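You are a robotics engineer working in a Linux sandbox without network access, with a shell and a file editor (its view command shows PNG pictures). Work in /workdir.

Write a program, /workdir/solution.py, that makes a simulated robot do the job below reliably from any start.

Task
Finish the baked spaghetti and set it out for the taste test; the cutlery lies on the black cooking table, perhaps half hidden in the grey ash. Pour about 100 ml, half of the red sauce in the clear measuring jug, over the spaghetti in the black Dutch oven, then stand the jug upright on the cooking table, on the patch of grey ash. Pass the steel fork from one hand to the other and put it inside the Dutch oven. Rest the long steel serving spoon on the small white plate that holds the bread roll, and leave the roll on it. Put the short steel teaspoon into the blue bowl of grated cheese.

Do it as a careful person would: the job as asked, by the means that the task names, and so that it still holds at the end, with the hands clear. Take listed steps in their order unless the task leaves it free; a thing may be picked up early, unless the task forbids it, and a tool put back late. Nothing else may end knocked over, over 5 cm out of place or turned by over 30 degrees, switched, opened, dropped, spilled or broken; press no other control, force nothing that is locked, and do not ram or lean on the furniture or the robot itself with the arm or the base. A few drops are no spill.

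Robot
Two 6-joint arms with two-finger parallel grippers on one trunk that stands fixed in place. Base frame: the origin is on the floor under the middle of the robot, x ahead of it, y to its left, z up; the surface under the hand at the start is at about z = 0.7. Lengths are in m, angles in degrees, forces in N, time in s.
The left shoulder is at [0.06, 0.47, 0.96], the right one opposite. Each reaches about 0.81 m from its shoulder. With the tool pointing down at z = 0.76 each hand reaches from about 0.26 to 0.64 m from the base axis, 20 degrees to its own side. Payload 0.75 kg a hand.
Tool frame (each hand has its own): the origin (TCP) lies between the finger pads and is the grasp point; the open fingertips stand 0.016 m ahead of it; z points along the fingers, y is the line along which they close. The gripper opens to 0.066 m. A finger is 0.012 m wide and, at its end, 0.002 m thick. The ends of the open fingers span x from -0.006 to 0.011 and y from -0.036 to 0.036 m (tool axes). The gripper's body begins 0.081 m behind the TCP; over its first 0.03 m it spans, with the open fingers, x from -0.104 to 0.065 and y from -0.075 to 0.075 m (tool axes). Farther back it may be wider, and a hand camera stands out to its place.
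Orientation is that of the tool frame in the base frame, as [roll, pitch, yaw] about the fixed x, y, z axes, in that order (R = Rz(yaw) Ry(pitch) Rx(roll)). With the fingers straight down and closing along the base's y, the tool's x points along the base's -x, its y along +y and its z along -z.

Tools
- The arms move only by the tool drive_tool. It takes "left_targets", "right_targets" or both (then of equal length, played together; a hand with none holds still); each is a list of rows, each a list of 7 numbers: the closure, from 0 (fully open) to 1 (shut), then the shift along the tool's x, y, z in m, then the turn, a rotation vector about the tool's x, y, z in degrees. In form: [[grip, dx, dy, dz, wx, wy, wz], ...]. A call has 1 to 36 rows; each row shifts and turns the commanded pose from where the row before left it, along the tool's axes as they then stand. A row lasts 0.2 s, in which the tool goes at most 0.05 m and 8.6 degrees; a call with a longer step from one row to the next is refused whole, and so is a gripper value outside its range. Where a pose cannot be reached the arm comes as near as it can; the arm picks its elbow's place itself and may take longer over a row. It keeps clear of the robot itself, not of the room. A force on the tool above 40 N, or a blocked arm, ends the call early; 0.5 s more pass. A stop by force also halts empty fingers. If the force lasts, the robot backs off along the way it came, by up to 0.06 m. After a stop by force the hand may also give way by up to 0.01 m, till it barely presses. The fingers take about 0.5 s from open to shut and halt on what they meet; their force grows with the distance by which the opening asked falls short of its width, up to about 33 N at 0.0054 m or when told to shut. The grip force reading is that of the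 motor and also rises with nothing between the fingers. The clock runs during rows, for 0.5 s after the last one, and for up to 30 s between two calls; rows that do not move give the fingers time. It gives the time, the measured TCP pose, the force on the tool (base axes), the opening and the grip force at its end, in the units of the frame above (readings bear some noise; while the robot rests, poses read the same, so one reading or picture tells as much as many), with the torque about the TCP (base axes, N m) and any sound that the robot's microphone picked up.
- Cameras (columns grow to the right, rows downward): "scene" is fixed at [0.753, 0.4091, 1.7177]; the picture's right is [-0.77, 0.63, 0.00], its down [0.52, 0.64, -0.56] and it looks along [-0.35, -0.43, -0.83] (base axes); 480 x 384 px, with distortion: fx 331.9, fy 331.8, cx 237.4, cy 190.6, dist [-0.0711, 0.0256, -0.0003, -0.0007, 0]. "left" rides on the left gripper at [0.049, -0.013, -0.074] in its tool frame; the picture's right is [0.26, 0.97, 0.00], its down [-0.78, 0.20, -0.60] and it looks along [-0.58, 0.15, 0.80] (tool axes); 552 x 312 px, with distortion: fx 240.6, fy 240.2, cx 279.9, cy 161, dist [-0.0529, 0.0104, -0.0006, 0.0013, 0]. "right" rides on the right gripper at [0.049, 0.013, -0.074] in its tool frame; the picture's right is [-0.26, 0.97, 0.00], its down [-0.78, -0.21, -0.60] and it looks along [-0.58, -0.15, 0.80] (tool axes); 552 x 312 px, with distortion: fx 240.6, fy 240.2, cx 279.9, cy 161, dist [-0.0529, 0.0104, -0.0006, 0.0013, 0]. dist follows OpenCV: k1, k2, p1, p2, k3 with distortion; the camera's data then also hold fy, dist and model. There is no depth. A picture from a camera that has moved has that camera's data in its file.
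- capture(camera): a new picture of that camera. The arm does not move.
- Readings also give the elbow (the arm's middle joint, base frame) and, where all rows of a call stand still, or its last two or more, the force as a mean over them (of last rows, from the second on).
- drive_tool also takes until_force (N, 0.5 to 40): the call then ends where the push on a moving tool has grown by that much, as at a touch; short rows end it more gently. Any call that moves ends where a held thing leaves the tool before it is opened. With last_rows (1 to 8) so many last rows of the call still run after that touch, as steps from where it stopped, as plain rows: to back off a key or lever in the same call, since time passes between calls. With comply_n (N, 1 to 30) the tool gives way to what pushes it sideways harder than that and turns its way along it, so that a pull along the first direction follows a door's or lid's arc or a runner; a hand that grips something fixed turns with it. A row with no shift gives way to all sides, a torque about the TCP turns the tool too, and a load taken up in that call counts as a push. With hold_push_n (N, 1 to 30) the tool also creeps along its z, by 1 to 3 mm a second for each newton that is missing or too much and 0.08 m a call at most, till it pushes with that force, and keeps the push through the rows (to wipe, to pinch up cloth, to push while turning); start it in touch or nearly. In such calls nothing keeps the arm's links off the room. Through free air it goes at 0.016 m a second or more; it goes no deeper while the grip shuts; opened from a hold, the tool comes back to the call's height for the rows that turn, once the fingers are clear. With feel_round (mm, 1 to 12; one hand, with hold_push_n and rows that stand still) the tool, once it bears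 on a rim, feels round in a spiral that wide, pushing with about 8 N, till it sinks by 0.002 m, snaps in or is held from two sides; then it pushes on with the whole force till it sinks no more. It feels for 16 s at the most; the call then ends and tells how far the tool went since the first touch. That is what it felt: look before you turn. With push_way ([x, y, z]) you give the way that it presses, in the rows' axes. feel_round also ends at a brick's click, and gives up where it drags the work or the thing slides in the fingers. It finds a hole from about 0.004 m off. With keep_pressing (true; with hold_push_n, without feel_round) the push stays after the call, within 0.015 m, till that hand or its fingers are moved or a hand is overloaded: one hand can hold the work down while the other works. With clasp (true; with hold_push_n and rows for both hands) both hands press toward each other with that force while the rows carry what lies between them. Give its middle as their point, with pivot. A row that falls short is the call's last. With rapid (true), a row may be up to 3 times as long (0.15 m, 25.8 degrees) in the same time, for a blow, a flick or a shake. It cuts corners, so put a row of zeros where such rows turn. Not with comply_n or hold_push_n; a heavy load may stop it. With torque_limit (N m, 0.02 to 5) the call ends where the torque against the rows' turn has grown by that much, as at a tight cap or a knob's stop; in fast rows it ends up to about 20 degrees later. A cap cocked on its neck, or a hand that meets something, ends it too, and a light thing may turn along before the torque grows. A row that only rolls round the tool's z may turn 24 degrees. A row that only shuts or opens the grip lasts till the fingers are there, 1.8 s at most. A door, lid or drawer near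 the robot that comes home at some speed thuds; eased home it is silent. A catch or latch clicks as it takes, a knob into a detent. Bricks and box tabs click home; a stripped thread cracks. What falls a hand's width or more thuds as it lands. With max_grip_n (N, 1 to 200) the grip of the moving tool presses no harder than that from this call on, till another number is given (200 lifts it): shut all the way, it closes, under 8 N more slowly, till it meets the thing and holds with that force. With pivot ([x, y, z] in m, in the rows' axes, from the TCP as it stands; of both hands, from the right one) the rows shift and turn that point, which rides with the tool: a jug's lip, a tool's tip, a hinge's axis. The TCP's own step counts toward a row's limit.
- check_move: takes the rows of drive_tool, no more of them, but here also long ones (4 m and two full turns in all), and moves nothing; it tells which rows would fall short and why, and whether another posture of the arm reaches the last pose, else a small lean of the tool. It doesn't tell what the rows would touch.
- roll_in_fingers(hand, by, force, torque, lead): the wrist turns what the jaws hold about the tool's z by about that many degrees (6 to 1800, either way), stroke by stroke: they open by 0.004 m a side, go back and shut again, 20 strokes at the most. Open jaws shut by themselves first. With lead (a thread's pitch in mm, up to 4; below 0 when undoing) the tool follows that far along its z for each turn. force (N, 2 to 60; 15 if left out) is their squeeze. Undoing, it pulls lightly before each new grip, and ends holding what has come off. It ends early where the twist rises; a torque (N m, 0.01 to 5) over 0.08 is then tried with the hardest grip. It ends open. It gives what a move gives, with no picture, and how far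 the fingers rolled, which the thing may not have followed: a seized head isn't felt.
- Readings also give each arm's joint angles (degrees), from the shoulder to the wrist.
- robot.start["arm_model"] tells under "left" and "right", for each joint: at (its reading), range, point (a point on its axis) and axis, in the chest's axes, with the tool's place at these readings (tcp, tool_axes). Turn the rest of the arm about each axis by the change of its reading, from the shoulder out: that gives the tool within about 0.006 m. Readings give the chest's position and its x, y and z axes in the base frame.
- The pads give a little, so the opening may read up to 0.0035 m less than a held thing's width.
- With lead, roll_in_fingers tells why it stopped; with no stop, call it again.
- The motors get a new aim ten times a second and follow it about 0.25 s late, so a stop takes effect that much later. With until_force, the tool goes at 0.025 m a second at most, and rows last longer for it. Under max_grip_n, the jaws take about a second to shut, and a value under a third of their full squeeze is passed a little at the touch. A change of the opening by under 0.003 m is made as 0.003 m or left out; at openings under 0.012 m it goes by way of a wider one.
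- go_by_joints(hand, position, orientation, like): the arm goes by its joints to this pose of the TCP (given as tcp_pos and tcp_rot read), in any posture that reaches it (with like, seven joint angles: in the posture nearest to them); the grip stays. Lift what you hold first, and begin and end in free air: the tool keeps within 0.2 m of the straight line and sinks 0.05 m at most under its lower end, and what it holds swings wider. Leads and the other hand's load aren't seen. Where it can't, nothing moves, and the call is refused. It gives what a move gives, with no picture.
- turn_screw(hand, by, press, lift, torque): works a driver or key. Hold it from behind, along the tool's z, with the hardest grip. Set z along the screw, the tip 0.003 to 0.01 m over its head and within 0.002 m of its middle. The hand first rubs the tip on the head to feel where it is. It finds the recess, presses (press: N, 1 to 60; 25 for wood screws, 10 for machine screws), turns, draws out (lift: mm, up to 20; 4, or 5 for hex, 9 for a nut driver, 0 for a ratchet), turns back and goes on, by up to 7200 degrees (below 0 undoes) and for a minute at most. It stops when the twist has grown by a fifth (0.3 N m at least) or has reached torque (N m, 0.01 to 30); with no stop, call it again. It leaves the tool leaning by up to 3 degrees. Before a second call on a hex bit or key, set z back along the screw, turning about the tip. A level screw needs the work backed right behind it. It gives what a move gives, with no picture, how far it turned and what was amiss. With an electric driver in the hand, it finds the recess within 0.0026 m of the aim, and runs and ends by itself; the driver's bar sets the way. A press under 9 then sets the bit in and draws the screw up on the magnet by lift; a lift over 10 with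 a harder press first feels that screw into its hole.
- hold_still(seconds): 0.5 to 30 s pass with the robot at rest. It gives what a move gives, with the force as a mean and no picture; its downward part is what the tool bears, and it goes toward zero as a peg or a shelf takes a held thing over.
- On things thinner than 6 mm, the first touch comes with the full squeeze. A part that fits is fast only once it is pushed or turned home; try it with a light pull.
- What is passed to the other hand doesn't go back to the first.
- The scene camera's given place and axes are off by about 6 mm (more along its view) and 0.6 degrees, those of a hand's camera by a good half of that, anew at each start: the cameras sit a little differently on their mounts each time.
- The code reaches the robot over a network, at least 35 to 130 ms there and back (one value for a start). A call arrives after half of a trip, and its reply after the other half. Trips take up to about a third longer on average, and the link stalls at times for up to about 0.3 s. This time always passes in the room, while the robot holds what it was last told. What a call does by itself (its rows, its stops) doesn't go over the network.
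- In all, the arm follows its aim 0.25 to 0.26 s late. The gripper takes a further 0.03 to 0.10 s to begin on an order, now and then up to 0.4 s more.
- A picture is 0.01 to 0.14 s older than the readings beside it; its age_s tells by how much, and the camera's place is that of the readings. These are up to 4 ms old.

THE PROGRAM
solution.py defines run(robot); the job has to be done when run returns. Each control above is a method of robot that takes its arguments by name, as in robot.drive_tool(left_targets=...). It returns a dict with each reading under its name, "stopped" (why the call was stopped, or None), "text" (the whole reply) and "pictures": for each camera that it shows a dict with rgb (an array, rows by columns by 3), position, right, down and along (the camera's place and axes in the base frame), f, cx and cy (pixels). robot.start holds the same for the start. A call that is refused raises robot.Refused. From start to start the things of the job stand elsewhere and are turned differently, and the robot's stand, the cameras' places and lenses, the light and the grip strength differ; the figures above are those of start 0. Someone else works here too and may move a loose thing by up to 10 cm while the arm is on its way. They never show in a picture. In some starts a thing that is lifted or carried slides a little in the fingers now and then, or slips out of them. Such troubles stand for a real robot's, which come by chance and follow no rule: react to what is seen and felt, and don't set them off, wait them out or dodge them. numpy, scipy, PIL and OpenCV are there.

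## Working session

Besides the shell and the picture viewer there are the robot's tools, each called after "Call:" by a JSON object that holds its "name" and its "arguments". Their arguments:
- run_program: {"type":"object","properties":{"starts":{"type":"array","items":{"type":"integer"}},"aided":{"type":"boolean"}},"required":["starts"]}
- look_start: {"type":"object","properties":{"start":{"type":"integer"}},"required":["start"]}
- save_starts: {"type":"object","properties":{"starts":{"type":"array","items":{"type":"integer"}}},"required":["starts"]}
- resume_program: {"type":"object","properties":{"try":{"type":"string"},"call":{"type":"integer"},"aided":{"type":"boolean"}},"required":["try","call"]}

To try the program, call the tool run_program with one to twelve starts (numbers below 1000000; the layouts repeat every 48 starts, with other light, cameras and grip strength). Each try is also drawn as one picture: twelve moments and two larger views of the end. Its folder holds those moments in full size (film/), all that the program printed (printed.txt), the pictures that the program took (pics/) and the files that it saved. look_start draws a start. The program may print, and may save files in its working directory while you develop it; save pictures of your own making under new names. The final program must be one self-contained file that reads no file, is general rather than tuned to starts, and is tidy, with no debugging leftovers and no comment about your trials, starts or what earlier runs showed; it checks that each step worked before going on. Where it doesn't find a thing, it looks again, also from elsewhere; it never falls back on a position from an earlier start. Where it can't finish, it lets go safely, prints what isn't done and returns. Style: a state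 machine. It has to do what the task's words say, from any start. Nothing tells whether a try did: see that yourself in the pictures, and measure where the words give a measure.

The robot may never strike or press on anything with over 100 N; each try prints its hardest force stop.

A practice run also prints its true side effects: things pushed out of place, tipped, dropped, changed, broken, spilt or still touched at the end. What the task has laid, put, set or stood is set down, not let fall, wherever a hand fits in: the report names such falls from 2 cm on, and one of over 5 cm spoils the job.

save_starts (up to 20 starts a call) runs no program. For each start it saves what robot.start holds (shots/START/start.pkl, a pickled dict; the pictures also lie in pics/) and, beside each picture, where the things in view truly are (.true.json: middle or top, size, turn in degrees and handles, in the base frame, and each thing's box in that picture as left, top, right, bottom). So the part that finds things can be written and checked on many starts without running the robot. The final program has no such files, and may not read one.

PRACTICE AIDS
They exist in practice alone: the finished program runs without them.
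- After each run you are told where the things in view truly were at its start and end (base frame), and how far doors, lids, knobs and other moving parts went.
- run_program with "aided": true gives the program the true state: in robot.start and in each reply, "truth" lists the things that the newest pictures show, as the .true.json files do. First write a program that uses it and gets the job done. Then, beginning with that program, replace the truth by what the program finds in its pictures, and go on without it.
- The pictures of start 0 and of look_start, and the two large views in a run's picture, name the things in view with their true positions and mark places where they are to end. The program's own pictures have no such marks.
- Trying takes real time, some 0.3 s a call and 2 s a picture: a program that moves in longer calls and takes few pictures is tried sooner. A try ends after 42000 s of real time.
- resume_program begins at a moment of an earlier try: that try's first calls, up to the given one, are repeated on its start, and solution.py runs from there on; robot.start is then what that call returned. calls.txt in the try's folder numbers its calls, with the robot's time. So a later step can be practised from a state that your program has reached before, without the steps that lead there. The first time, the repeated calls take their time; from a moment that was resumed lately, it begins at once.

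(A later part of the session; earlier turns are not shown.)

```bash
cd /workdir; cat src/ee_plans.py src/h_sauce.py
```

```text
# ------------------------------------------------------------------ plans

Move = namedtuple("Move", "cost arm grip goal")


class Planner(Room):
    """Chooses where things are put, by which arm and with which grip."""

    HOVER = 0.008
    POURING_HEIGHT = 0.885
    SETTING_ASIDE = 3.0

    def __init__(self, arms):
        super().__init__(arms)
        self.fork_passed = False

    def loose_pieces(self):
        """The cutlery that still lies on the table."""
        return [thing for thing in map(self.things.get, CUTLERY) if thing.standing and not thing.done]

    def picking_costs(self, arm, thing, grips):
        return grips.costs + self.difficulty(arm, thing.pose @ grips.poses, grips.opening, (thing,))

    def putting_costs(self, arm, poses, grips, ignore):
        """A thing that is in the hand already may sit a little otherwise than planned, so it is allowed less room."""
        return self.difficulty(arm, raised(poses, self.HOVER), grips.release, ignore, 0.4 if arm.held is ignore[0] else 1.0)

    def best_move(self, thing, arms, grips, goals, costs, ignore=()):
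        """The cheapest way to bring a thing to one of the goals, or None. A thing that is nowhere is picked up at no cost."""
        best = Move(np.inf, None, None, None)
        for arm in arms:
            if thing.pose is None:
                poses, first = grips.poses, grips.costs
            elif arm.held is thing:
                poses, first = thing.grip[None], np.zeros(1)
            elif thing.standing and not arm.held:
                poses, first = grips.poses, self.picking_costs(arm, thing, grips)
            else:
                continue
            total = (first[:, None] + costs).ravel()
            order = cheapest(total, 30000)
            order = order[arm.leeway(arm.joints(goals[order % len(goals)] @ poses[order // len(goals)])) > -6]
            for part in np.array_split(order, len(order) // 300 + 1):
                if not len(part) or total[part[0]] > best.cost - 0.3:
                    break
                grip, goal = poses[part // len(goals)], goals[part % len(goals)]
                full = total[part] + self.putting_costs(arm, goal @ grip, arm.grips if arm.held is thing else grips, (thing, *ignore))
                if full.min() < best.cost:
                    best = Move(full.min(), arm, grip[full.argmin()], goal[full.argmin()])
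        return best if best.arm else None

    def room_costs(self, thing, poses, ignore=()):
        """The cost of leaving a thing in each of the poses, for its nearness to other things."""
        points = carry(poses, thing.shape.rough)
        gap = self.gaps(self.obstacles((thing, *ignore)), points, 0.0).min(-1)
        for other in self.things.values():
            if other.standing and other.shape.radius and other not in (thing, *ignore):
                gap = np.minimum(gap, np.linalg.norm((points - other.centre)[..., :2], axis=-1).min(-1) - other.shape.radius + 0.01)
        return np.where(gap > 0.011, np.maximum(0.03 - gap, 0) / 0.01, np.inf)

    def places(self, thing, spots, ignore=()):
        """Poses in which a thing has room at the given spots of the table, their costs and their spots' numbers."""
        spot, yaw = combinations(np.arange(len(spots)), np.arange(0, 360, 30 if thing.shape.radius else 15))
        poses = lying(spots[spot, 0], spots[spot, 1], yaw)
        foot = carry(inverse(self.table.pose) @ poses, thing.shape.rough[thing.shape.rough[:, 2] < 0.025])
        inside = np.minimum(foot[..., 0], -foot[..., 1]).min(-1) > (0.015 if thing.shape.radius else 0.004)
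        costs = self.room_costs(thing, poses[inside], ignore)
        return tuple(values[np.isfinite(costs)] for values in (poses[inside], costs, spot[inside]))

    # cutlery

    def homes(self, thing):
        """The poses in which a piece of cutlery may be left at its place, and their costs."""
        name, rests = HOMES[thing.name]
        holder, roll = self.things[name], self.things["roll"]
        poses = holder.pose @ rests
        costs = self.room_costs(thing, poses, (holder, roll))
        if name == "plate":
            costs += np.maximum(0.015 - cKDTree(roll.points()).query(carry(poses, thing.shape.surface))[0].min(-1), 0) / 0.004
        return poses[np.isfinite(costs)], costs[np.isfinite(costs)]

    def endings(self, thing, arm, grips):
        """The costs of leaving a piece of cutlery by each grip (rows) in each of its poses at home (columns)."""
        goals, costs = self.homes(thing)
        return grips.costs[:, None] + costs + self.putting_costs(arm, goals @ grips.poses[:, None], grips, (thing,))

    def useful_grips(self, thing, arm, grips):
        """The grips by which an arm can bring a piece of cutlery home."""
        return grips.priced(self.endings(thing, arm, grips).min(1, initial=np.inf))

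    def takers(self, thing):
        """The arms that may pick up a piece of cutlery, each with its grips."""
        if thing.name == "fork" and not self.fork_passed:
            return {self.left: GRIPS["fork"]}
        return {arm: self.useful_grips(thing, arm, GRIPS[thing.name]) for arm in self.layers(thing)}

    def layers(self, thing):
        """The arms that may bring a piece of cutlery home."""
        return [self.right] if thing.name == "fork" else self.arms

    def handover(self):
        """The move of the right hand that takes the fork from the left, or None. Its goal is the fork's pose then."""
        fork = self.left.held
        grips = self.useful_grips(fork, self.right, PASSING_GRIPS)
        giving, taking = hand_balls(GRIPS["fork"].release), hand_balls(grips.opening)
        gaps = np.array([(cdist(carry(grip, taking[:, :3]), carry(fork.grip, giving[:, :3])) - taking[:, 3:] - giving[:, 3]).min()
                         for grip in grips.poses])
        grips = grips.priced(np.where(gaps > 0.008, grips.costs + np.maximum(0.025 - gaps, 0) / 0.004, np.inf))

        x, y, z, yaw, roll = combinations((0.32, 0.38, 0.44), (-0.06, 0.03, 0.12), np.arange(0.86, 1.08, 0.04),
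                                          (-20, 0, 20, 160, 180, 200), (80, 95))
        poses = shift(x, y, z) @ turn("z", yaw) @ turn("x", -roll * np.sign(heading(yaw)[:, 0]))
        free = self.clearance(self.left, poses @ fork.grip, self.obstacles(), load=self.left.load) > 0.035
        poses, costs = poses[free], ((z - 0.86) / 0.06 + np.abs(y - 0.03) / 0.1 + np.abs(x - 0.38) / 0.1)[free]
        costs += self.difficulty(self.left, poses @ fork.grip, GRIPS["fork"].release, ())
        best, tree = None, self.obstacles()
        for grip, cost in zip(grips.poses, grips.costs):
            total = cost + costs + self.difficulty(self.right, poses @ grip, grips.opening, ())
            total[self.free_space(self.right, poses @ grip, tree, grips.opening) < 0.035] = np.inf
            if total.min(initial=np.inf) < (best.cost if best else np.inf):
                best = Move(total.min(), self.right, grip, poses[total.argmin()])
        return best

    # the jug

    def pouring_poses(self, direction, tilts):
        """Poses of the jug that keep its lip over the middle of the oven, and all of it above the rim."""
        poses = turn("z", direction + 180) @ turn("y", -np.asarray(tilts, float)) @ shift(-Gauge.SPOUT)
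        lowest = carry(poses, SHAPES["jug"].rough)[..., 2].min(-1)
        return shift(*self.things["oven"].centre[:2], self.POURING_HEIGHT - lowest) @ poses

    def pouring_direction(self, grip):
        """The cost and the bearing of the best direction to pour in with a grip."""
        arm, jug = self.right, self.things["jug"]
        tree, load = self.obstacles((jug,)), carry(inverse(grip), jug.shape.rough)
        best = (np.inf, None)
        for direction in range(0, 360, 10):
            path = self.pouring_poses(direction, np.arange(0, 93, 4)) @ grip
            q = arm.joints(arm.as_read(path))
            if arm.leeway(q).min() > 1 and np.abs(np.diff(q, axis=0)).max() < 18:
                gap = self.clearance(arm, path, tree, POURING_GRIPS.release, load).min()
                cost = np.maximum(15 - arm.leeway(q).min(), 0) / 4 + np.maximum(0.03 - gap, 0) / 0.004 + np.abs(q[-1] - q[0]).sum() / 200
                best = min(best, (cost, direction)) if gap > 0.018 else best
        return best

    def pouring_grips(self):
        return POURING_GRIPS.priced(POURING_GRIPS.costs + [self.pouring_direction(grip)[0] for grip in POURING_GRIPS.poses])

    def hindered(self, thing, pose, arm, grip, jugs):
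        """Whether the jug, standing in each of the poses `jugs`, would be in the way of a piece of cutlery
        or of the hand that grips it."""
        centres, radii = arm.balls(withdrawn(pose @ grip, np.array([0, 0.04, 0.075])), GRIPS[thing.name].opening)
        piece = carry(pose, thing.shape.rough)
        balls = np.vstack([centres.reshape(-1, 3), piece]) - TABLE_Z * UP
        radii = np.r_[np.tile(radii, 3), np.zeros(len(piece))] + 0.012
        low = balls[:, 2] - radii < SHAPES["jug"].height
        body = cdist(jugs[:, :2, 3], balls[low, :2]) < radii[low] + np.interp(balls[low, 2], (0, 0.11, 0.145), (0.049, 0.058, 0.072))
        handle = cdist(jugs[:, :2, 3] + 0.093 * jugs[:, :2, 0], balls[low, :2]) < radii[low] + 0.014
        return (body | handle).any(1)

    def home_barred(self, thing, jugs):
        """Whether the jug, standing in each of the poses, would bar all ways of leaving a piece of cutlery at home."""
        barred, grips, (goals, _) = np.ones(len(jugs), bool), GRIPS[thing.name], self.homes(thing)
        for arm in self.arms:
            for k in cheapest(self.endings(thing, arm, grips).ravel(), 300):
                if barred.any():
                    barred[barred] = self.hindered(thing, goals[k % len(goals)], arm, grips.poses[k // len(goals)], jugs[barred])
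        return barred

    def tolls(self, thing, takers, poses, jugs):
        """The cost of picking a piece of cutlery up from each of the poses (rows),
        with the jug standing in each of the poses `jugs` (columns)."""
        result = np.full((len(poses), len(jugs)), np.inf)
        for arm, grips in takers.items():
            for k in cheapest(grips.costs, 20):
                costs = grips.costs[k] + self.difficulty(arm, poses @ grips.poses[k], grips.opening, (thing, self.things["jug"]))
                for row, pose, cost in zip(result, poses, costs):
                    better = np.flatnonzero(row > cost + 1)
                    if len(better):
                        row[better[~self.hindered(thing, pose, arm, grips.poses[k], jugs[better])]] = cost
        return result

    def moves_aside(self, thing):
        """Moves of a piece of cutlery to free places: the cheapest ones and a sample of the rest."""
        goals, costs = self.free_places(thing)
        order = np.argsort(costs)
        order = np.r_[order[:80], order[80::len(order) // 120 + 1]]
        grips, moves = GRIPS[thing.name], {}
        for arm in self.arms:
            picking = self.picking_costs(arm, thing, grips)
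            for k in cheapest(picking, 0 if arm.held else 16):
                rows = [row for row in order if row not in moves or moves[row].cost > picking[k] + costs[row] + 1]
                totals = picking[k] + costs[rows] + self.putting_costs(arm, goals[rows] @ grips.poses[k], grips, (thing,))
                for row, total in zip(rows, totals):
                    if total < (moves[row].cost if row in moves else np.inf):
                        moves[row] = Move(total, arm, grips.poses[k], goals[row])
        return list(moves.values())

    def ash_plan(self, ash):
        """The poses on the ash in which the jug leaves all cutlery within reach, with their costs;
        and a piece of cutlery with its move, if one has to be set aside first."""
        jug, pieces, (spots, spot_costs) = self.things["jug"], self.loose_pieces(), ash
        poses, costs, spot = self.places(jug, spots, pieces)
        with jug.supposed_at(None):
            takers = [self.takers(piece) for piece in pieces]
            barred = sum(self.home_barred(piece, poses) for piece in pieces if piece.name != "fork")
        costs = np.where(barred, np.inf, costs + spot_costs[spot])
        tolls = [self.tolls(piece, grips, piece.pose[None], poses) for piece, grips in zip(pieces, takers)]
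        places = poses, costs + sum(toll[0] for toll in tolls)

        def best_stand():
            with jug.supposed_at(None):
                return self.best_move(jug, [self.left], GRIPS["jug"], poses, costs + sum(toll.min(0) for toll in tolls), pieces)

        best = best_stand()
        if best and best.cost < sum(toll.min() for toll in tolls) + costs.min() + self.SETTING_ASIDE + 1:
            return places, None
        asides = [self.moves_aside(piece) for piece in pieces]
        for k, moves in enumerate(asides):
            after = self.tolls(pieces[k], takers[k], np.array([move.goal for move in moves]).reshape(-1, 4, 4), poses)
            tolls[k] = np.vstack([tolls[k], after + np.array([move.cost + self.SETTING_ASIDE for move in moves])[:, None]])
        best = best_stand()
        for piece, moves, toll in zip(pieces, asides, tolls) if best else ():
            choice = toll[:, np.argmin(sum(apart(poses, best.goal)))].argmin()
            if choice:
                return places, (piece, moves[choice - 1])
        return places, None

    # places in between

    def best_pick(self, thing, takers):
        """The cheapest way for one of the takers to pick a thing up, or None."""
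        moves = [Move(cost, arm, grip, None) for arm, grips in takers.items()
                 for grip, cost in zip(grips.poses, self.picking_costs(arm, thing, grips))]
        return min((move for move in moves if np.isfinite(move.cost)), key=lambda move: move.cost, default=None)

    def free_places(self, thing):
        """Poses in which a thing can be put down for a while, and their costs."""
        corner, step = self.table.centre[:2], 0.04 if thing.name == "teaspoon" else 0.022
        spots = level_grid((corner[0] + 0.03, -0.16), corner + (TABLE_DEPTH - 0.03, -0.025), step, TABLE_Z).reshape(-1, 3)
        poses, costs, _ = self.places(thing, spots)
        distance, angle = apart(poses, thing.pose)
        if thing.grip is not None and thing.grip[2, 2] > 0:
            poses = raised(poses, 0.008) @ FORK_ON_ITS_FACE
        return poses, costs + distance / 0.2 + angle / 180

    def stopovers(self, thing, takers):
        """Free places from which one of the takers can pick a thing up, and their costs.
        The jug should keep no hand from the cutlery there."""
        poses, costs = self.free_places(thing)
        for piece in self.loose_pieces() if thing.name == "jug" else ():
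            toll = self.tolls(piece, dict.fromkeys(self.arms, GRIPS[piece.name]), piece.pose[None], poses)[0]
            costs += 8.0 * np.isinf(toll)
        picking = np.full(len(poses), np.inf)
        for arm, grips in takers.items():
            for k in np.argsort(grips.costs, kind="stable")[::len(grips.costs) // 12 + 1]:
                open_to = picking > grips.costs[k] + 0.5
                cost = grips.costs[k] + self.difficulty(arm, poses[open_to] @ grips.poses[k], grips.opening, (thing,))
                picking[open_to] = np.minimum(picking[open_to], cost)
        return poses, costs + picking


# ------------------------------------------------------------------ measuring the sauce

class Gauge:
    """Measures the sauce in the held jug by fitting its outline in the pictures of the hand's camera.

    The unknowns are the shift and the turn of the jug in the hand, and the volume (ml).
    """

    SPOUT, WEIR = np.array([-0.0715, 0.0, 0.145]), np.array([-0.063, 0.0, 0.145])
    HEIGHTS = np.linspace(SAUCE_BOTTOM, 0.145, 141)
    SPREAD = np.r_[0.003, 0.0025, 0.003, np.radians([2.0, 2.0, 1.0]), 200.0]
    POINT_WEIGHT = 0.35

    def __init__(self, grip, volume):
        self.in_hand = inverse(grip) @ shift(0, 0, 0.1)
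        self.state = np.r_[np.zeros(6), volume]

    @property
    def volume(self):
        return self.state[-1]

    @property
    def grip(self):
        return inverse(self.jug_in_hand(self.state))

    def jug_in_hand(self, state):
        return nudged(self.in_hand, state[:6]) @ shift(0, 0, -0.1)

    @classmethod
    def volume_under(cls, up, level):
        """The volume inside the jug below a plane, which is given in the jug's frame."""
        radii = sauce_radius(cls.HEIGHTS)
        chord = np.clip((level - up[2] * cls.HEIGHTS) / (max(np.hypot(up[0], up[1]), 0.02) * radii), -1, 1)
        areas = radii ** 2 * (np.arccos(-chord) + chord * np.sqrt(1 - chord ** 2))
        return (areas[1:] + areas[:-1]).sum() / 2 * (cls.HEIGHTS[1] - cls.HEIGHTS[0]) * 1e6

    @classmethod
    def tilt_for(cls, volume):
        """The tilt at which the jug keeps just this volume."""
        def kept(tilt):
            up = turn("y", tilt)[:3, 2]
            return cls.volume_under(up, up @ cls.WEIR)
        return optimize.brentq(lambda tilt: kept(tilt) - np.clip(volume, 5, 900), 0, 89)

    def body(self, up, volume):
        """Points on the edges of the sauce, in the jug's frame."""
        level = optimize.brentq(lambda level: self.volume_under(up, level) - np.clip(volume, 5, 900), -0.1, 0.2)
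        depth, radius = level - up[2] * SAUCE_BOTTOM, sauce_radius(SAUCE_BOTTOM)
        wet = np.degrees(np.arccos(np.clip(-depth / max(np.hypot(up[0], up[1]) * radius, 1e-6), -1, 1)))
        outward = heading(bearing(-up) + np.linspace(-wet, wet, 61))
        foot, wall = radius * outward + SAUCE_BOTTOM * UP, UP + SAUCE_FLARE * outward
        rise = np.clip((level - foot @ up) / np.maximum(wall @ up, 1e-3), 0, self.HEIGHTS[-1])
        return np.vstack([foot, foot + rise[:, None] * wall])

    def outline(self, view, state):
        """The corners of the sauce's outline as slopes of the camera's rays, and the sides' outward normals."""
        jug = view.true_tool @ self.jug_in_hand(state)
        points = view.local(carry(jug, self.body(jug[2, :3], state[-1])))
        slopes = points[:, :2] / points[:, 2:]
        corners = slopes[cv2.convexHull(slopes.astype(np.float32), returnPoints=False)[:, 0]]
        return corners, unit(np.roll(corners, -1, 0) - corners) @ [[0, -1], [1, 0]]

    def border(self, view, state, reach):
        """Where the red ends in the picture, sought within `reach` pixels across the expected outline."""
        corners, _ = self.outline(view, state)
        points, tangents = resampled(np.vstack([corners, corners[:1]]), 4 / view.K[0, 0])
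        offsets = np.arange(-reach - 2, reach + 2.1, 0.5) / view.K[0, 0]
        lines = points[:, None] + offsets[:, None] * (tangents @ [[0, -1], [1, 0]])[:, None]
        pixels = view.to_pixels(np.dstack([lines, np.ones(lines.shape[:2])]))
        red = pick(cv2.GaussianBlur(view.rgb.astype(np.float32) @ np.float32([1, -2, 1]), (0, 0), 0.8), pixels)
        clear = pick(view.open_view, pixels) > 0.99
        drop = (red[:, :-6] - red[:, 6:]) * (clear[:, :-6] & clear[:, 6:])
        best = drop.argmax(1)
        weight = np.maximum(drop - 0.6 * drop.max(1, keepdims=True), 0) * (np.abs(np.arange(drop.shape[1]) - best[:, None]) < 6)
        found = (weight[..., None] * lines[:, 3:-3]).sum(1) / (weight.sum(1)[:, None] + 1e-9)
        sure = (drop.max(1) > 0.2 * np.percentile(red[:, :4], 75)) & (clear.mean(1) > 0.8)
        return found[sure]

    def fit(self, views, volume):
        """The unknowns that suit pictures of the sauce, from a guess at its volume,
        and the least length of outline (pixels) that fits in one of them."""
        def misses(state, borders):
            parts = []
            for view, border in zip(views, borders):
                corners, normals = self.outline(view, state)
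                parts.append((border @ normals.T - (corners * normals).sum(1)).max(1) * view.K[0, 0])
            return parts

        def residuals(state, borders, scale):
            miss = np.concatenate(misses(state, borders))
            softened = np.sign(miss) * scale * np.sqrt(np.log1p((miss / scale) ** 2))
            return np.r_[self.POINT_WEIGHT * softened, (state - self.state) / self.SPREAD]

        state = np.r_[self.state[:6], volume]
        for reach in (20, 12, 6, 3):
            borders = [self.border(view, state, reach) for view in views]
            state = optimize.least_squares(residuals, state, args=(borders, reach / 3), x_scale=self.SPREAD, max_nfev=15).x
        return state, min(4 * (np.abs(miss) < 1).sum() for miss in misses(state, borders))

    def read(self, views):
        """Measures the sauce in pictures of one and the same volume; tells whether they showed it well enough."""
        state, length = max((self.fit(views, self.volume * share) for share in (1.3, 1.0, 0.75, 0.5)), key=lambda fit: fit[1])
        if length >= 120:
            self.state = state
        return length >= 120
```

```bash
cd /workdir; cat src/f_finding.py src/g_watch.py
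```

```text
# ------------------------------------------------------------------ finding things

BLURS = (0.6, 1.2, 2.4, 4.8)


def edge_support(view, shape, poses, blur):
    """For each pose and outline point, how well the picture's edges run along the outline."""
    points = carry(poses, shape.outline)
    here = view.project(points)
    onward = view.project(carry(poses, shape.outline + 0.002 * shape.tangents))
    return (pick(view.edges(blur), here) * doubled(onward - here)).sum(-1)


def colour_support(view, shape, poses):
    return sum(weight * view.sample(view.colour(colour), carry(poses, points)).mean(-1)
               for colour, points, weight in shape.patches)


def in_sight(view, shape, pose):
    """The share of a thing's outline that lies in the open part of a picture."""
    return view.sample(view.open_view, carry(pose, shape.outline)).mean()


def support(views, shape, poses, step=0.0):
    """How well the pictures bear out each of the poses, which lie `step` apart."""
    total = np.zeros(poses.shape[:-2])
    for view in views:
        pixels = step * view.K[0, 0] / np.linalg.norm(view.eye - poses.reshape(-1, 4, 4)[0, :3, 3])
        blur = BLURS[np.searchsorted((1.3, 2.6, 5.2), pixels)]
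        total += edge_support(view, shape, poses, blur).mean(-1) + 0.15 * colour_support(view, shape, poses)
    return total


def refine(views, shape, pose, reach=0.008):
    """The best pose within about `reach` of the given one, in the plane on which the thing rests."""
    views = [view for view in views if in_sight(view, shape, pose) > 0.15]
    step = reach / 2
    while step > 0.0002:
        span = np.arange(-2, 3) * step
        x, y, yaw = combinations(span, span, np.degrees(span / shape.lever) if shape.lever else [0])
        poses = pose @ shift(x, y, 0) @ turn("z", yaw)
        pose = poses[np.argmax(support(views, shape, poses, step) - 1e-3 * np.hypot(x, y) - 1e-6 * np.abs(yaw))]
        step /= 2.2
    return pose


def refine_freely(views, shape, pose, about, spread):
    """The best pose near the given one in space. `spread` tells by how much the thing may well have
    shifted (m) along the axes of the frame `about` and turned (degrees) round them."""
    spread = np.r_[spread[:3], np.radians(spread[3:])]
    chance, best, size = np.random.default_rng(0), np.zeros((1, 6)), 1.0
    for count in (2400, 800, 600, 400, 400, 400):
        changes = np.vstack([best, best[np.arange(count) % len(best)] + size * chance.standard_normal((count, 6))])
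        poses = about @ nudged(np.eye(4), changes * spread) @ inverse(about) @ pose
        scores = support(views, shape, poses, 0.4 * size * spread[:3].max()) - 0.004 * len(views) * (changes ** 2).sum(1)
        best, size = changes[np.argsort(-scores)[:count // 60]], size * 0.5
    return poses[scores.argmax()]


def finger_offset(views):
    """By how much the open fingers seem to be off their place, in the pictures of one hand's camera."""
    view = copy.copy(views[0])
    view.fields = {blur: np.mean([edge_field(other.rgb, np.float32(1), blur) for other in views], 0) for blur in BLURS}
    seen = refine_freely([view], SHAPES["fingers"], view.true_tool, view.true_tool, (0.005, 0.005, 0.006, 0, 0, 0))
    return (inverse(view.true_tool) @ seen)[:3, 3]


def evidence(views, shape, pose, least_sight=0.3):
    """The mean support of a pose in the pictures that show it, as a share of what is usual,
    and how many whole sightings these pictures make."""
    sight = sum(in_sight(view, shape, pose) for view in views)
    return float(support(views, shape, pose[None])[0] / max(sight, least_sight) / shape.usual), sight


def exposed(views, shape, pose):
    """The share of a piece's outline that lies above the ash or beside it."""
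    low = shape.outline[shape.outline[:, 2] < ASH_TOP]
    beside = carry(pose, (low * [1, 0, 0] + ASH_TOP * UP + np.array([[[0, -0.012, 0]], [[0, 0.012, 0]]])).reshape(-1, 3))
    pale = sum(view.sample(view.colour("pale"), beside) for view in views).reshape(2, -1)
    return 1 - (pale > 0).all(0).sum() / len(shape.outline)


def peaks(scores, poses, count, spacing):
    """The best poses that lie apart from each other."""
    scores, found = scores.copy(), []
    for _ in range(count):
        found.append(poses[np.argmax(scores)])
        scores[np.linalg.norm(poses[:, :2, 3] - found[-1][:2, 3], axis=1) < spacing] = -np.inf
    return found


def rival(view, shape, pose):
    """The best of the poses to which a thing may have been pushed from the given one."""
    step = 0.005
    offsets = level_grid((-0.11, -0.11), (0.111, 0.111), step, 0.0).reshape(-1, 3)
    poses = shift(offsets[np.linalg.norm(offsets, axis=1) > 0.012]) @ pose
    scores = np.concatenate([support([view], shape, part, step) for part in np.array_split(poses, 8)])
    found = np.array([refine([view], shape, peak, step) for peak in peaks(scores, poses, 4, 0.015)])
    return found[support([view], shape, found).argmax()]


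def find_by_colour(views, shape, low, high):
    """The pose of a thing whose origin lies between the given corners."""
    poses = shift(level_grid(low, high, 0.008, TABLE_Z).reshape(-1, 3))
    sight = sum(view.sample(view.open_view, carry(poses, shape.outline[::8])).mean(-1) for view in views)
    scores = sum(colour_support(view, shape, poses) for view in views) / (sight + 1)
    found = [refine(views, shape, pose, 0.012) for pose in peaks(scores, poses, 4, 0.011) + peaks(scores, poses, 3, 0.03)[1:]]
    return max(found, key=lambda pose: evidence(views, shape, pose, 1.0)[0])


def find_handle(views, shape, pose):
    """The jug's pose with its handle, and whether it clearly beats other turns of the jug."""
    yaws = np.arange(0, 360, 3.0)
    poses = pose @ turn("z", yaws)
    scores = support(views, shape, poses, 0.002)
    best = np.argmax(scores)
    others = scores[np.abs(wrap(yaws - yaws[best])) > 25]
    return refine(views, shape, poses[best], 0.003), scores[best] - others.max() > 3 * others.std()


class EdgeStack:
    """The edges of several pictures, laid on levels just above the table and averaged."""

    STEP = 0.0015
    LEVELS = np.array([0.003, 0.008, 0.013, 0.018])

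    def __init__(self, views, low, high):
        self.grid = level_grid(low, high, self.STEP, TABLE_Z)
        self.fields = []
        for level in self.LEVELS:
            total, sight = 0, 0
            for view in views:
                points = self.grid + level * UP
                pixels = view.project(points)
                steep = np.clip(2 * unit(view.eye - points)[..., 2] - 0.7, 0, 1).astype(np.float32)
                total = total + edge_field(pick(view.rgb, pixels), steep * pick(view.uncluttered, pixels), 0.8)
                sight = sight + steep * pick(view.open_view, pixels)
            self.fields.append(total / (sight + 0.7)[..., None])

    def candidates(self, shape, count):
        """The poses in which a shape's outline gathers the most edges."""
        pad = int(np.abs(shape.outline).max() / self.STEP) + 6
        fields = [np.pad(np.clip(field, -0.8, 0.8).transpose(2, 0, 1), ((0, 0), (pad, pad), (pad, pad))) for field in self.fields]
        rows, columns = self.grid.shape[:2]
        levels = np.abs(shape.outline[:, 2:] - self.LEVELS).argmin(1)
        poses, scores = [], []
        for yaw in np.arange(0, 360, 0.0035 * 57.3 / shape.lever):
            spin = turn("z", yaw)
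            cells = np.round(carry(spin, shape.outline)[:, :2] / self.STEP).astype(int) + pad
            wanted = doubled(carry(spin, shape.tangents)[:, 1::-1])
            total = np.zeros((rows, columns), np.float32)
            for (i, j), level, (c, s) in list(zip(cells, levels, wanted))[::2]:
                for part, weight in zip(fields[level], (c, s)):
                    cv2.scaleAdd(part[i:i + rows, j:j + columns], weight, total, total)
            tops = np.flatnonzero(total == cv2.dilate(total, np.ones((15, 15))))
            tops = tops[np.argsort(-total.flat[tops])[:4]]
            poses += [shift(self.grid.reshape(-1, 3)[k]) @ spin for k in tops]
            scores += list(total.flat[tops])
        poses, scores, found = np.array(poses), np.array(scores), []
        for _ in range(count):
            found.append(poses[np.argmax(scores)])
            distance, angle = apart(poses, found[-1])
            scores[(distance < 0.015) & (angle < 20)] = -np.inf
        return np.array(found)


def find_by_edges(views, shape, stack):
    """The pose of a piece of cutlery, and whether it clearly beats all others."""
    poses = np.array([refine(views, shape, pose, 0.003) for pose in stack.candidates(shape, 5)])
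    strengths = np.array([evidence(views, shape, pose, 1.0)[0] for pose in poses])
    best = poses[strengths.argmax()]
    distance, angle = apart(poses, best)
    return best, strengths.max() > 1.25 * strengths[(distance > 0.012) | (angle > 8)].max(initial=0)


def hulls(thing, pose):
    """Clouds of points whose convex hulls together cover what is opaque of a thing."""
    points = carry(pose, thing.shape.surface)
    x, _, z = thing.shape.surface.T
    if thing.name == "jug":
        return [points[(z < 0.045) & (x < 0.06)]]
    if thing.name in CUTLERY:
        return [points[x < 0.3 * thing.shape.lever], points[x > 0.25 * thing.shape.lever]]
    return [points]


def ash_spots(views, table):
    """Spots on the ash, and their costs: for the share of the jug's foot that would miss it, and for the way from its middle."""
    step = 0.005
    grid = level_grid(table[:2, 3] + (0, -0.45), table[:2, 3] + (TABLE_DEPTH, 0), step, TABLE_Z)
    sights = [view.sample(view.uncluttered, grid) for view in views]
    seen = sum(sights) > 0.9
    light = sum(view.sample(view.rgb, grid)[..., 0] * sight for view, sight in zip(views, sights)) / np.maximum(sum(sights), 0.9)
    threshold, _ = cv2.threshold(light[seen].astype(np.uint8), 0, 1, cv2.THRESH_OTSU)
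    foot = cv2.getStructuringElement(cv2.MORPH_ELLIPSE, (int(2 * JUG_FOOT / step),) * 2).astype(float)
    ash, known = (ndimage.convolve(layer.astype(float), foot, mode="constant") for layer in (seen & (light > threshold), seen))
    cover = (ash / np.maximum(known, 0.5 * foot.sum()))[::3, ::3]
    spots, cover = grid[::3, ::3][cover > 0.5], cover[cover > 0.5]
    return spots, (1 - cover) / 0.035 + (np.linalg.norm(spots - cover @ spots / cover.sum(), axis=1) / 0.04) ** 2



# ------------------------------------------------------------------ looking

class Lookout:
    """Moves the arms about, takes pictures and keeps the room's record up to date."""

    NEAR_CORNER, FAR_CORNER = np.array([0.21, -0.58]), np.array([0.68, 0.46])
    SLANTS = (0, 12, 24, 36, 48)
    LEAST_SIGHT = 0.2
    # The least evidence that a thing lies where it was let go.
    AT_REST = {"jug": 0.5, "fork": 0.5, "serving spoon": 0.8, "teaspoon": 0.9}

    def __init__(self, robot):
        self.robot = robot
        self.left, self.right = self.arms = [Arm(robot, name) for name in ("left", "right")]
        self.room = Planner(self.arms)
        self.things = self.room.things
        self.map = TableMap(self.arms)
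        self.views = []
        self.scene = View(robot.start["pictures"]["scene"])
        self.ash = None

    def go(self, arm, *goals):
        """Moves an arm to the first of the goals to which there is a free way."""
        for goal in goals:
            path = self.room.route(arm, goal)
            if path is not None:
                arm.follow(path, 0.7 if arm.held else 1.0)
                return
        raise Setback(f"the {arm.name} arm has no free way")

    def park(self, arm):
        """Takes an arm out of the way, high over its own side."""
        rest = shift(0.28, arm.shoulder[1], 1.12) @ turn("y", 180)
        if arm.held:
            rest = rest @ turn("z", np.clip(arm.joints(arm.read)[5], -120, 120))
        if apart(arm.pose, rest)[0] > 0.04:
            self.go(arm, rest)

    def snap(self, arm):
        """Takes a picture with a hand's camera and finds from where it was taken."""
        view = View(self.robot.capture(camera=arm.name)["pictures"][arm.name], arm)
        view = view.without([cloud for hand in self.arms if hand.held
                             for cloud in hulls(hand.held, hand.pose @ inverse(hand.held.grip))])
        self.map.add(view)
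        return view

    def look(self, arm, points, distance, earlier):
        """Takes a picture of the points from a direction in which the earlier views have not seen them."""
        if not arm.held:
            arm.asked_opening = FULL_OPENING
        self.park(self.room.other(arm))
        for farther in (0, 0.08, 0.16):
            poses = self.room.outlooks(arm, points, distance + farther, self.SLANTS, earlier)
            if len(poses):
                self.go(arm, *poses[:12])
                return self.snap(arm)
        raise Setback(f"the {arm.name} hand finds no place to look from")

    def looker(self, spot):
        """The arm that is to look at a spot: the nearer one, unless the jug fills its camera's view."""
        arm = self.left if spot[1] > 0.04 else self.right
        return self.room.other(arm) if arm.held is self.things["jug"] else arm

    def look_at(self, shape, pose, earlier):
        """Takes a close picture of a thing."""
        points = carry(pose, shape.outline)
        distance = 0.1 + 1.1 * np.linalg.norm(points - points.mean(0), axis=1).max()
        return self.look(self.looker(pose[:3, 3]), points[::len(points) // 24 + 1], max(distance, 0.2), earlier)

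    def look_over(self, low, high, level, count, earlier=()):
        """Adds pictures of a part of the table to the views."""
        points = level_grid(low, high, 0.04, level).reshape(-1, 3)
        arm = self.looker(points.mean(0))
        for k in range(count):
            self.views.append(self.look(arm, points, 0.36 if k < 3 else 0.3, [*self.views, *earlier]))

    def survey(self):
        """Looks over the whole table, and finds the missing things and the loose cutlery on it."""
        for arm in self.arms if self.views else ():
            self.park(arm)
        wanted = [thing for thing in self.things.values() if thing.pose is None or thing in self.room.loose_pieces()]
        for thing in wanted:
            thing.pose = thing.last_seen = None
        earlier, self.views = self.views[-8:], []
        self.look_over((0.24, 0.02), (0.66, 0.44), 0.705, 6, earlier)
        self.look_over((0.24, -0.14), (0.62, 0.16), 0.74, 3, earlier)
        self.look_over((0.26, -0.52), (0.62, -0.16), 0.83, 2, earlier)
        if not self.room.table.standing:
            self.calibrate()
            self.find(self.room.table)
        for thing in wanted:
            self.find(thing)
        if self.ash is None:
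            self.ash = ash_spots(self.cleared(self.views), self.room.table.pose)

    def seek(self, things):
        """Looks for things round the places where they were last."""
        self.views, middle = [], np.inf
        for thing in things:
            spot, thing.last_seen = np.clip(thing.last_seen[:2], self.NEAR_CORNER + 0.09, self.FAR_CORNER - 0.09), None
            if np.linalg.norm(spot - middle) > 0.06:
                middle = spot
                self.look_over(spot - 0.14, spot + 0.15, TABLE_Z + thing.shape.height / 2, 3)
            self.find(thing)

    def calibrate(self):
        """Finds where each hand's camera truly sits, by where it sees the open fingers, and corrects the views."""
        for arm in self.arms:
            own = [view for view in self.views if view.arm is arm]
            arm.remount(finger_offset(own))
            for view in own:
                view.place(difference(view.tool, view.pose @ inverse(arm.mount)))
        self.map.adjust()
        for view in self.views:
            if not view.located:
                view.place(view.basis @ view.arm.error_weights)

    def cleared(self, views, thing=None):
        """The views with only the bare table and the given thing left in them."""
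        clouds = [cloud for other in self.things.values() if other.standing and other is not thing for cloud in hulls(other, other.pose)]
        return [view.without(clouds, self.room.table.pose) for view in views]

    def search(self, thing):
        """A thing's most likely pose, the evidence for it, and whether it clearly beats all other poses."""
        shape, views, distinct = thing.shape, [view.downward() for view in self.views], True
        if thing.name == "table":
            pose = find_by_colour(views, shape, (0.17, 0.30), (0.36, 0.52))
        elif thing.name == "oven":
            pose = find_by_colour(views, shape, self.NEAR_CORNER, self.FAR_CORNER)
        elif thing.name in CUTLERY:
            views = self.cleared(views, thing)
            pose, distinct = find_by_edges(views, shape, EdgeStack(views, *self.room.worktop))
        else:
            oven = self.things["oven"]
            views = [view.without(hulls(oven, oven.pose)) for view in views]
            pose = find_by_colour(views, shape, *self.room.worktop)
            if thing.name == "jug":
                pose, distinct = find_handle(views, shape, pose)
        strength, sight = evidence(views, shape, pose)
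        return pose, strength * (sight > 1.2), distinct

    def find(self, thing):
        """Finds a thing in the pictures, and looks more closely as long as they leave a doubt.
        A piece of cutlery that is not found does not keep the other things from being sought."""
        for looks in range(5):
            if looks:
                self.views.append(self.look_at(thing.shape, pose, self.views))
            pose, strength, distinct = self.search(thing)
            share = exposed(self.views, thing.shape, pose) if thing.name in CUTLERY else 1.0
            if strength > share * (0.7 - 0.05 * looks) and (distinct or looks > 2):
                thing.pose, thing.strength, thing.absences = pose, min(strength, 1.0), 0
                return
        if thing.name not in CUTLERY:
            raise Setback(f"the {thing.name} was not found")
        thing.absences += 1
        print(f"The {thing.name} was not found on the table.")

    def confirm(self, thing, views):
        """Sharpens a thing's pose with fresh pictures. The last of them must not show that it has gone."""
        if thing.name in CUTLERY:
            views = self.cleared(views, thing)
        shape, last = thing.shape, views[-1:]
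        pose = refine(last, shape, thing.pose, 0.01)
        here, sight = evidence(last, shape, pose)
        there, _ = evidence(last, shape, rival(*last, shape, pose), max(sight, 0.3))
        if sight > self.LEAST_SIGHT and (here < 0.3 * thing.strength or there > (1.1 + 0.2 * len(views)) * here):
            raise Setback(f"the {thing.name} is not where it was", thing)
        thing.pose = refine(views, shape, thing.pose, 0.01 / len(views))

    def follow_oven(self):
        """Checks the oven's place with the scene camera; a hand that is over it sees too little of it."""
        oven, view = self.things["oven"], View(self.robot.capture(camera="scene")["pictures"]["scene"])
        before, now = (find_by_colour([v], oven.shape, oven.centre[:2] - 0.13, oven.centre[:2] + 0.13) for v in (self.scene, view))
        if evidence([view], oven.shape, now)[0] > 0.8 and apart(now, np.array([before, oven.pose]))[0].min() > 0.032:
            self.scene, oven.pose = view, now
            raise Setback("the oven has been moved")

    def verify(self, thing):
        """Checks in pictures that a thing is where a hand has just let it go."""
        arm = min(self.arms, key=lambda arm: apart(arm.pose, thing.pose)[0])
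        views, spread = [], (0.008, 0.008, 0.007, 8, 5, 8) if thing.name in CUTLERY else (0.006, 0.006, 0.002, 0, 0, 5)
        shape = FORK_TINES if thing.name == "fork" else thing.shape
        for looks in range(3):
            views.append(self.look_at(shape, thing.pose, views) if looks else self.snap(arm))
            pose = refine_freely(views[-1:], shape, thing.pose, thing.pose @ shift(shape.outline.mean(0)), spread)
            strength, sight = evidence(views[-1:], shape, pose)
            if sight > 0.3 and strength > self.AT_REST[thing.name]:
                thing.checked = True
                return
        thing.absences += 1
        raise Setback(f"the {thing.name} is not seen where it was put", thing)
```

```bash
cd /workdir; cat src/i_handling.py src/ii_pouring.py src/j_job.py
```

```text
# ------------------------------------------------------------------ handling

class Hands(Lookout):
    """Picks things up, passes them on and sets them down."""

    APPROACH, CLOSE, NUDGE = 0.075, 0.03, 0.015

    def __init__(self, robot):
        super().__init__(robot)
        self.sauce = 2 * PORTION

    def check_holds(self):
        """Checks by the latest readings that both hands still hold what they held."""
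        reply = max((arm.reply for arm in self.arms), key=lambda reply: reply["clock"])
        for arm in self.arms:
            arm.note(reply)
            arm.check_hold()

    def close_in(self, arm, thing, grip, grips, locate):
        """Brings the open fingers round a thing and shuts them. On the way `locate` is given the hand's
        pictures, to correct the thing's pose. After a miss the fingers reach in farther."""
        grip, views = grip @ shift(0, 0, 0.002 * min(thing.misses, 3)), []
        arm.asked_opening = grips.opening
        self.go(arm, withdrawn(thing.pose @ grip, self.APPROACH))
        for distance, within in ((self.APPROACH, 0.006), (self.CLOSE, 0.004), (0.0, 0.0025)):
            if views:
                arm.settle(withdrawn(thing.pose @ grip, distance), within)
            for _ in range(4):
                before = thing.pose @ grip
                views.append(self.snap(arm))
                locate(views)
                arm.settle(withdrawn(thing.pose @ grip, distance), within)
                if apart(before, thing.pose @ grip)[0] < 0.004:
                    break
                del views[:-1]
        self.check_holds()
        self.grasp(arm, thing, grip, grips)

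    def grasp(self, arm, thing, grip, grips):
        """Shuts the fingers on a thing, which comes to lie midway between them."""
        offset = (inverse(thing.pose @ grip) @ arm.pose)[:3, 3]
        arm.set_opening(0.0)
        if not grips.widths[0] <= arm.opening <= grips.widths[1]:
            thing.misses += 1
            arm.set_opening(grips.opening)
            raise Setback(f"the {arm.name} hand did not get hold of the {thing.name}")
        arm.held, arm.grips, thing.grip, thing.misses = thing, grips, grip @ shift(offset * [1, 0, 1]), 0

    def take(self, thing, move, grips):
        """Picks a thing up from the table."""
        arm = move.arm
        self.park(self.room.other(arm))
        self.close_in(arm, thing, move.grip, grips, lambda views: self.confirm(thing, views))
        arm.follow(line(arm.pose, raised(arm.pose, 0.03)), 0.2, free=False)

    def hover(self, arm, pose):
        """Brings the held thing over a pose and takes a picture there."""
        self.park(self.room.other(arm))
        self.go(arm, raised(pose @ arm.held.grip, self.APPROACH))
        return self.snap(arm)

    def put(self, move, holder=None):
        """Sets the held thing down; `holder` is what it is set on, if that is not the table."""
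        arm, thing, goal = move.arm, move.arm.held, move.goal
        view = self.hover(arm, goal)
        if holder is self.things["oven"]:
            self.follow_oven()
        elif holder:
            rest = inverse(holder.pose) @ goal
            if in_sight(view, holder.shape, holder.pose) <= self.LEAST_SIGHT:
                view = self.look_at(holder.shape, holder.pose, [view])
                self.hover(arm, goal)
            self.confirm(holder, [view])
            goal = holder.pose @ rest
        arm.settle(raised(goal @ thing.grip, 0.015), 0.003)
        if holder is self.things["plate"]:
            goal = self.slide_in(arm, goal)
        arm.follow(line(arm.pose, raised(goal @ thing.grip, -0.003 * (thing.name == "jug"))), 0.09, free=False)
        thing.pose = goal
        self.let_go(arm)

    def slide_in(self, arm, pose):
        """Moves the spoon sideways, just above the plate, to where it cannot slide off the rim, and returns that pose.
        This nudges the roll aside."""
        plate, roll, across = self.things["plate"], self.things["roll"], pose[:3, 1]
        nudge = shift(self.NUDGE * across * np.sign((plate.centre - pose[:3, 3]) @ across))
        above = raised(pose @ arm.held.grip, 0.005)
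        arm.follow(through(arm.pose, above, nudge @ above), 0.09, free=False)
        roll.pose = nudge @ roll.pose
        return nudge @ pose

    def let_go(self, arm):
        arm.held.grip = arm.held = None
        with contextlib.suppress(Setback):
            arm.set_opening(arm.grips.release)
            self.back_off(arm)

    def back_off(self, arm):
        """Draws an empty hand back along its fingers, as far as the arm reaches."""
        path = line(arm.pose, withdrawn(arm.pose, self.APPROACH))
        leeway = arm.reach(path)
        path = path[np.logical_and.accumulate(leeway > min(leeway[0], 0) - 3)]
        if len(path) > 1:
            arm.follow(path, 0.35, free=False)

    def carry_out(self, thing, move, holder=None):
        """Makes a planned move of a thing. If there is none, further plans make do with less room."""
        if move is None:
            self.room.margin /= 2
            raise Setback(f"there is no way to move the {thing.name}")
        if move.arm.held is not thing:
            self.take(thing, move, GRIPS[thing.name])
        self.put(move, holder)

    def bring_within_reach(self, thing, takers):
        """Puts a thing down where one of the takers can pick it up."""
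        goals, costs = self.room.stopovers(thing, takers)
        self.carry_out(thing, self.room.best_move(thing, self.arms, GRIPS[thing.name], goals, costs))

    def put_away(self, arm):
        """Puts what a hand holds on a free place, or failing that lowers it on to what is under it."""
        with contextlib.suppress(Setback):
            self.carry_out(arm.held, self.room.best_move(arm.held, [arm], GRIPS[arm.held.name], *self.room.free_places(arm.held)))
        if arm.held:
            path = line(arm.pose, raised(arm.pose, -0.5))
            free = self.room.clearance(arm, path, self.room.obstacles(), load=arm.load, floor=TABLE_Z) > 0
            path = path[np.logical_and.accumulate(free)]
            if len(path) > 1:
                arm.follow(path, 0.2, free=False)
            arm.held.pose = arm.pose @ inverse(arm.held.grip)
            self.let_go(arm)

    def pass_fork(self):
        """The right hand takes the fork from the left."""
        giver, taker, fork = self.left, self.right, self.left.held
        move = self.room.handover()
        if move is None:
            raise Setback("there is no room to pass the fork")
        if apart(giver.pose, move.goal @ fork.grip)[0] > 0.02:
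            self.park(taker)
            self.go(giver, move.goal @ fork.grip)
        giver.settle(move.goal @ fork.grip, 0.008)
        self.snap(giver)
        fork.pose = expected = giver.pose @ inverse(fork.grip)

        def locate(views):
            seen = refine_freely([view.whole() for view in views], FORK_HANDLE, expected, giver.pose, (0.005, 0.004, 0.004, 0, 2, 1))
            fork.pose = shift(((seen - expected) @ move.grip)[:3, 3]) @ expected

        self.close_in(taker, fork, move.grip, PASSING_GRIPS, locate)
        giver.held = None
        giver.set_opening(GRIPS["fork"].opening)
        self.back_off(giver)
        self.check_holds()
        self.room.fork_passed = True


class Pouring:
    """One visit of the jug to the oven. The jug is tipped to the tilt at which it keeps the wanted volume,
    and back to a lesser tilt, at which the sauce is measured."""

    MEASURING_TILTS = (52, 42, 32, 47)

    def __init__(self, hands):
        self.hands, self.arm, self.jug = hands, hands.right, hands.things["jug"]
        self.direction = hands.room.pouring_direction(self.jug.grip)[1]
        if self.direction is None:
            raise Setback("the jug cannot be tipped over the oven")
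        self.gauge = Gauge(self.jug.grip, hands.sauce)
        self.tilt, self.lead = 0.0, 0.0

    def path(self, tilts):
        return self.hands.room.pouring_poses(self.direction, tilts) @ self.jug.grip

    def tip(self, tilt, pace):
        self.arm.follow(self.path(np.linspace(self.tilt, tilt, int(abs(tilt - self.tilt)) + 2)), pace)
        self.tilt = tilt

    def picture(self, tilt):
        self.tip(tilt, 0.25)
        self.arm.wait(0.8)
        return self.hands.snap(self.arm)

    def measure(self, views=()):
        """Measures the sauce, with further pictures as long as these do not show it well."""
        for tilt in self.MEASURING_TILTS:
            views = [*views[-1:], self.picture(tilt)]
            if self.gauge.read(views):
                self.jug.grip, self.jug.shape, self.hands.sauce = self.gauge.grip, jug_shape(self.gauge.volume), self.gauge.volume
                return
        raise Setback("the sauce in the jug cannot be measured")

    def pour_off(self, amount):
        """Pours so many ml, and learns by how much the tilt has to lead the computed one."""
        tilt = Gauge.tilt_for(self.gauge.volume - amount) + self.lead
        self.tip(Gauge.tilt_for(self.gauge.volume) + self.lead - 3, 0.2)
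        self.tip(tilt, 0.05)
        self.arm.wait(3.5)
        self.measure()
        self.lead = np.clip(tilt - Gauge.tilt_for(self.gauge.volume), -10, 10)


# ------------------------------------------------------------------ the job

class State(enum.Enum):
    """Each state's value is the name of the job's method that does its work and returns the next state."""

    SURVEY = "survey"
    SEEK = "seek"
    MAKE_ROOM = "make_room"
    TAKE_JUG = "take_jug"
    POUR = "pour"
    STAND_JUG = "stand_jug"
    TAKE_FORK = "take_fork"
    PASS_FORK = "pass_fork"
    LAY_CUTLERY = "lay_cutlery"
    CHECK = "check"
    RECOVER = "recover"
    FINISH = "finish"
    END = None


class Job:
    MOST_VISITS, MOST_SURVEYS = 12, 4
    SAUCE_TOLERANCE = 8.0
    # Besides setbacks, pictures that show too little make the fits fail.
    TROUBLES = (Setback, ValueError, IndexError, cv2.error)

    def __init__(self, robot):
        self.hands = Hands(robot)
        self.room, self.things, (self.left, self.right) = self.hands.room, self.hands.things, self.hands.arms
        self.jug, self.fork = self.things["jug"], self.things["fork"]
        self.ash_places = self.sauce_to_keep = self.setback = None
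        self.poured = False

    def run(self):
        for arm in self.hands.arms:
            arm.take_command()
        state, visits = State.SURVEY, Counter()
        while state is not State.END:
            visits[state] += 1
            if visits[state] > (self.MOST_SURVEYS if state is State.SURVEY else self.MOST_VISITS):
                state = State.FINISH
            try:
                state = getattr(self, state.value)()
            except (*self.TROUBLES, self.hands.robot.Refused) as setback:
                print(f"{state.name}: {setback}")
                self.setback, state = setback, State.RECOVER
        undone = ["pouring the sauce"] * (not self.poured) + ["passing the fork"] * (not self.room.fork_passed)
        undone += [f"placing the {name}" for name in ("jug", *CUTLERY) if not self.things[name].checked]
        print("Not done: " + ", ".join(undone) if undone else "The job is done.")

    def missing(self):
        return [thing for thing in self.things.values() if thing.pose is None and not thing.lost]

    def unchecked(self):
        return [thing for thing in self.things.values() if thing.done and not thing.checked]

    def open_pieces(self):
        """The cutlery that is still to be laid, in its order."""
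        return [thing for thing in map(self.things.get, CUTLERY) if not (thing.done or thing.pose is None)]

    def next_step(self):
        """The first step that is still open."""
        if self.missing():
            return State.SURVEY if any(thing.last_seen is None for thing in self.missing()) else State.SEEK
        if self.unchecked():
            return State.CHECK
        if not self.jug.done and self.ash_places is None:
            return State.MAKE_ROOM
        if not self.poured:
            return State.POUR if self.right.held is self.jug and self.right.opening > POURING_GRIPS.widths[0] else State.TAKE_JUG
        if not self.jug.done:
            return State.STAND_JUG
        if self.fork in self.open_pieces() and not self.room.fork_passed:
            return State.PASS_FORK if self.left.held is self.fork else State.TAKE_FORK
        return State.LAY_CUTLERY if self.open_pieces() else State.FINISH

    def survey(self):
        self.ash_places = None
        self.hands.survey()
        return self.next_step()

    def seek(self):
        if self.missing() != [self.jug]:
            self.ash_places = None
        self.hands.seek(self.missing())
        return self.next_step()

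    def make_room(self):
        """Sets aside the cutlery that the jug would stand on, or keep the hands from, once it is on the ash."""
        for arm in self.hands.arms:
            if arm.held and arm.held is not self.jug:
                self.hands.put_away(arm)
        places, aside = self.room.ash_plan(self.hands.ash)
        if aside:
            self.hands.carry_out(*aside)
        else:
            self.ash_places = places
        return self.next_step()

    def take_jug(self):
        takers = {self.right: self.room.pouring_grips()}
        move = self.room.best_pick(self.jug, takers) if self.jug.standing else None
        if move is None:
            self.hands.bring_within_reach(self.jug, takers)
        else:
            self.hands.take(self.jug, move, takers[self.right])
        return self.next_step()

    def pour(self):
        pouring = Pouring(self.hands)
        self.hands.park(self.left)
        self.hands.go(self.right, pouring.path([0])[0])
        self.hands.follow_oven()
        try:
            pouring.measure([pouring.picture(34)])
            if self.sauce_to_keep is None:
                self.sauce_to_keep = self.hands.sauce - (PORTION + self.hands.sauce / 2) / 2
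            for share in (0.55, 0.97, 1, 1, 1):
                if self.hands.sauce > self.sauce_to_keep + self.SAUCE_TOLERANCE:
                    pouring.pour_off(share * (self.hands.sauce - self.sauce_to_keep))
            self.poured = self.hands.sauce <= self.sauce_to_keep + self.SAUCE_TOLERANCE
        finally:
            if self.right.held:
                pouring.tip(0, 0.45)
        return self.next_step()

    def stand_jug(self):
        """Only the left hand reaches the ash; the right one leaves the jug for it between the arms."""
        move = self.room.best_move(self.jug, [self.left], GRIPS["jug"], *self.ash_places, self.room.loose_pieces())
        if move is None:
            if self.right.held is not self.jug:
                self.ash_places = None
            self.hands.bring_within_reach(self.jug, {self.left: GRIPS["jug"]})
        else:
            self.hands.carry_out(self.jug, move)
            self.jug.done = True
        return self.next_step()

    def take_fork(self):
        takers = self.room.takers(self.fork)
        move = self.room.best_pick(self.fork, takers)
        if move is None:
            self.hands.bring_within_reach(self.fork, takers)
        else:
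            self.hands.take(self.fork, move, takers[self.left])
        return self.next_step()

    def pass_fork(self):
        self.hands.pass_fork()
        return self.next_step()

    def lay_cutlery(self):
        """Brings the next piece of cutlery to its place."""
        thing = self.open_pieces()[0]
        move = self.room.best_move(thing, self.room.layers(thing), GRIPS[thing.name], *self.room.homes(thing))
        if move is None:
            self.hands.bring_within_reach(thing, self.room.takers(thing))
        else:
            self.hands.carry_out(thing, move, self.things[HOMES[thing.name][0]])
            thing.done = True
        return self.next_step()

    def check(self):
        self.hands.verify(self.unchecked()[0])
        return self.next_step()

    def recover(self):
        """Takes empty hands back from what they were at, and drops from the record what is in doubt."""
        thing, blocked = getattr(self.setback, "thing", None), getattr(self.setback, "blocked", None)
        doubted = {thing} if thing else set(self.room.beside(blocked) if blocked else ())
        if self.things["plate"] in doubted:
            doubted.add(self.things["roll"])
        cramped = [arm for arm in self.hands.arms if not arm.held and self.room.cramped(arm)]
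        for thing in doubted:
            thing.forget()
        self.hands.check_holds()
        for arm in cramped:
            self.hands.back_off(arm)
        return self.next_step()

    def finish(self):
        """Leaves both hands empty and clear of everything."""
        for arm in sorted(self.hands.arms, key=lambda arm: arm.held is not None):
            with contextlib.suppress(*self.TROUBLES, self.hands.robot.Refused):
                if arm.held:
                    self.hands.put_away(arm)
                self.hands.park(arm)
        return State.END


def run(robot):
    Job(robot).run()
```

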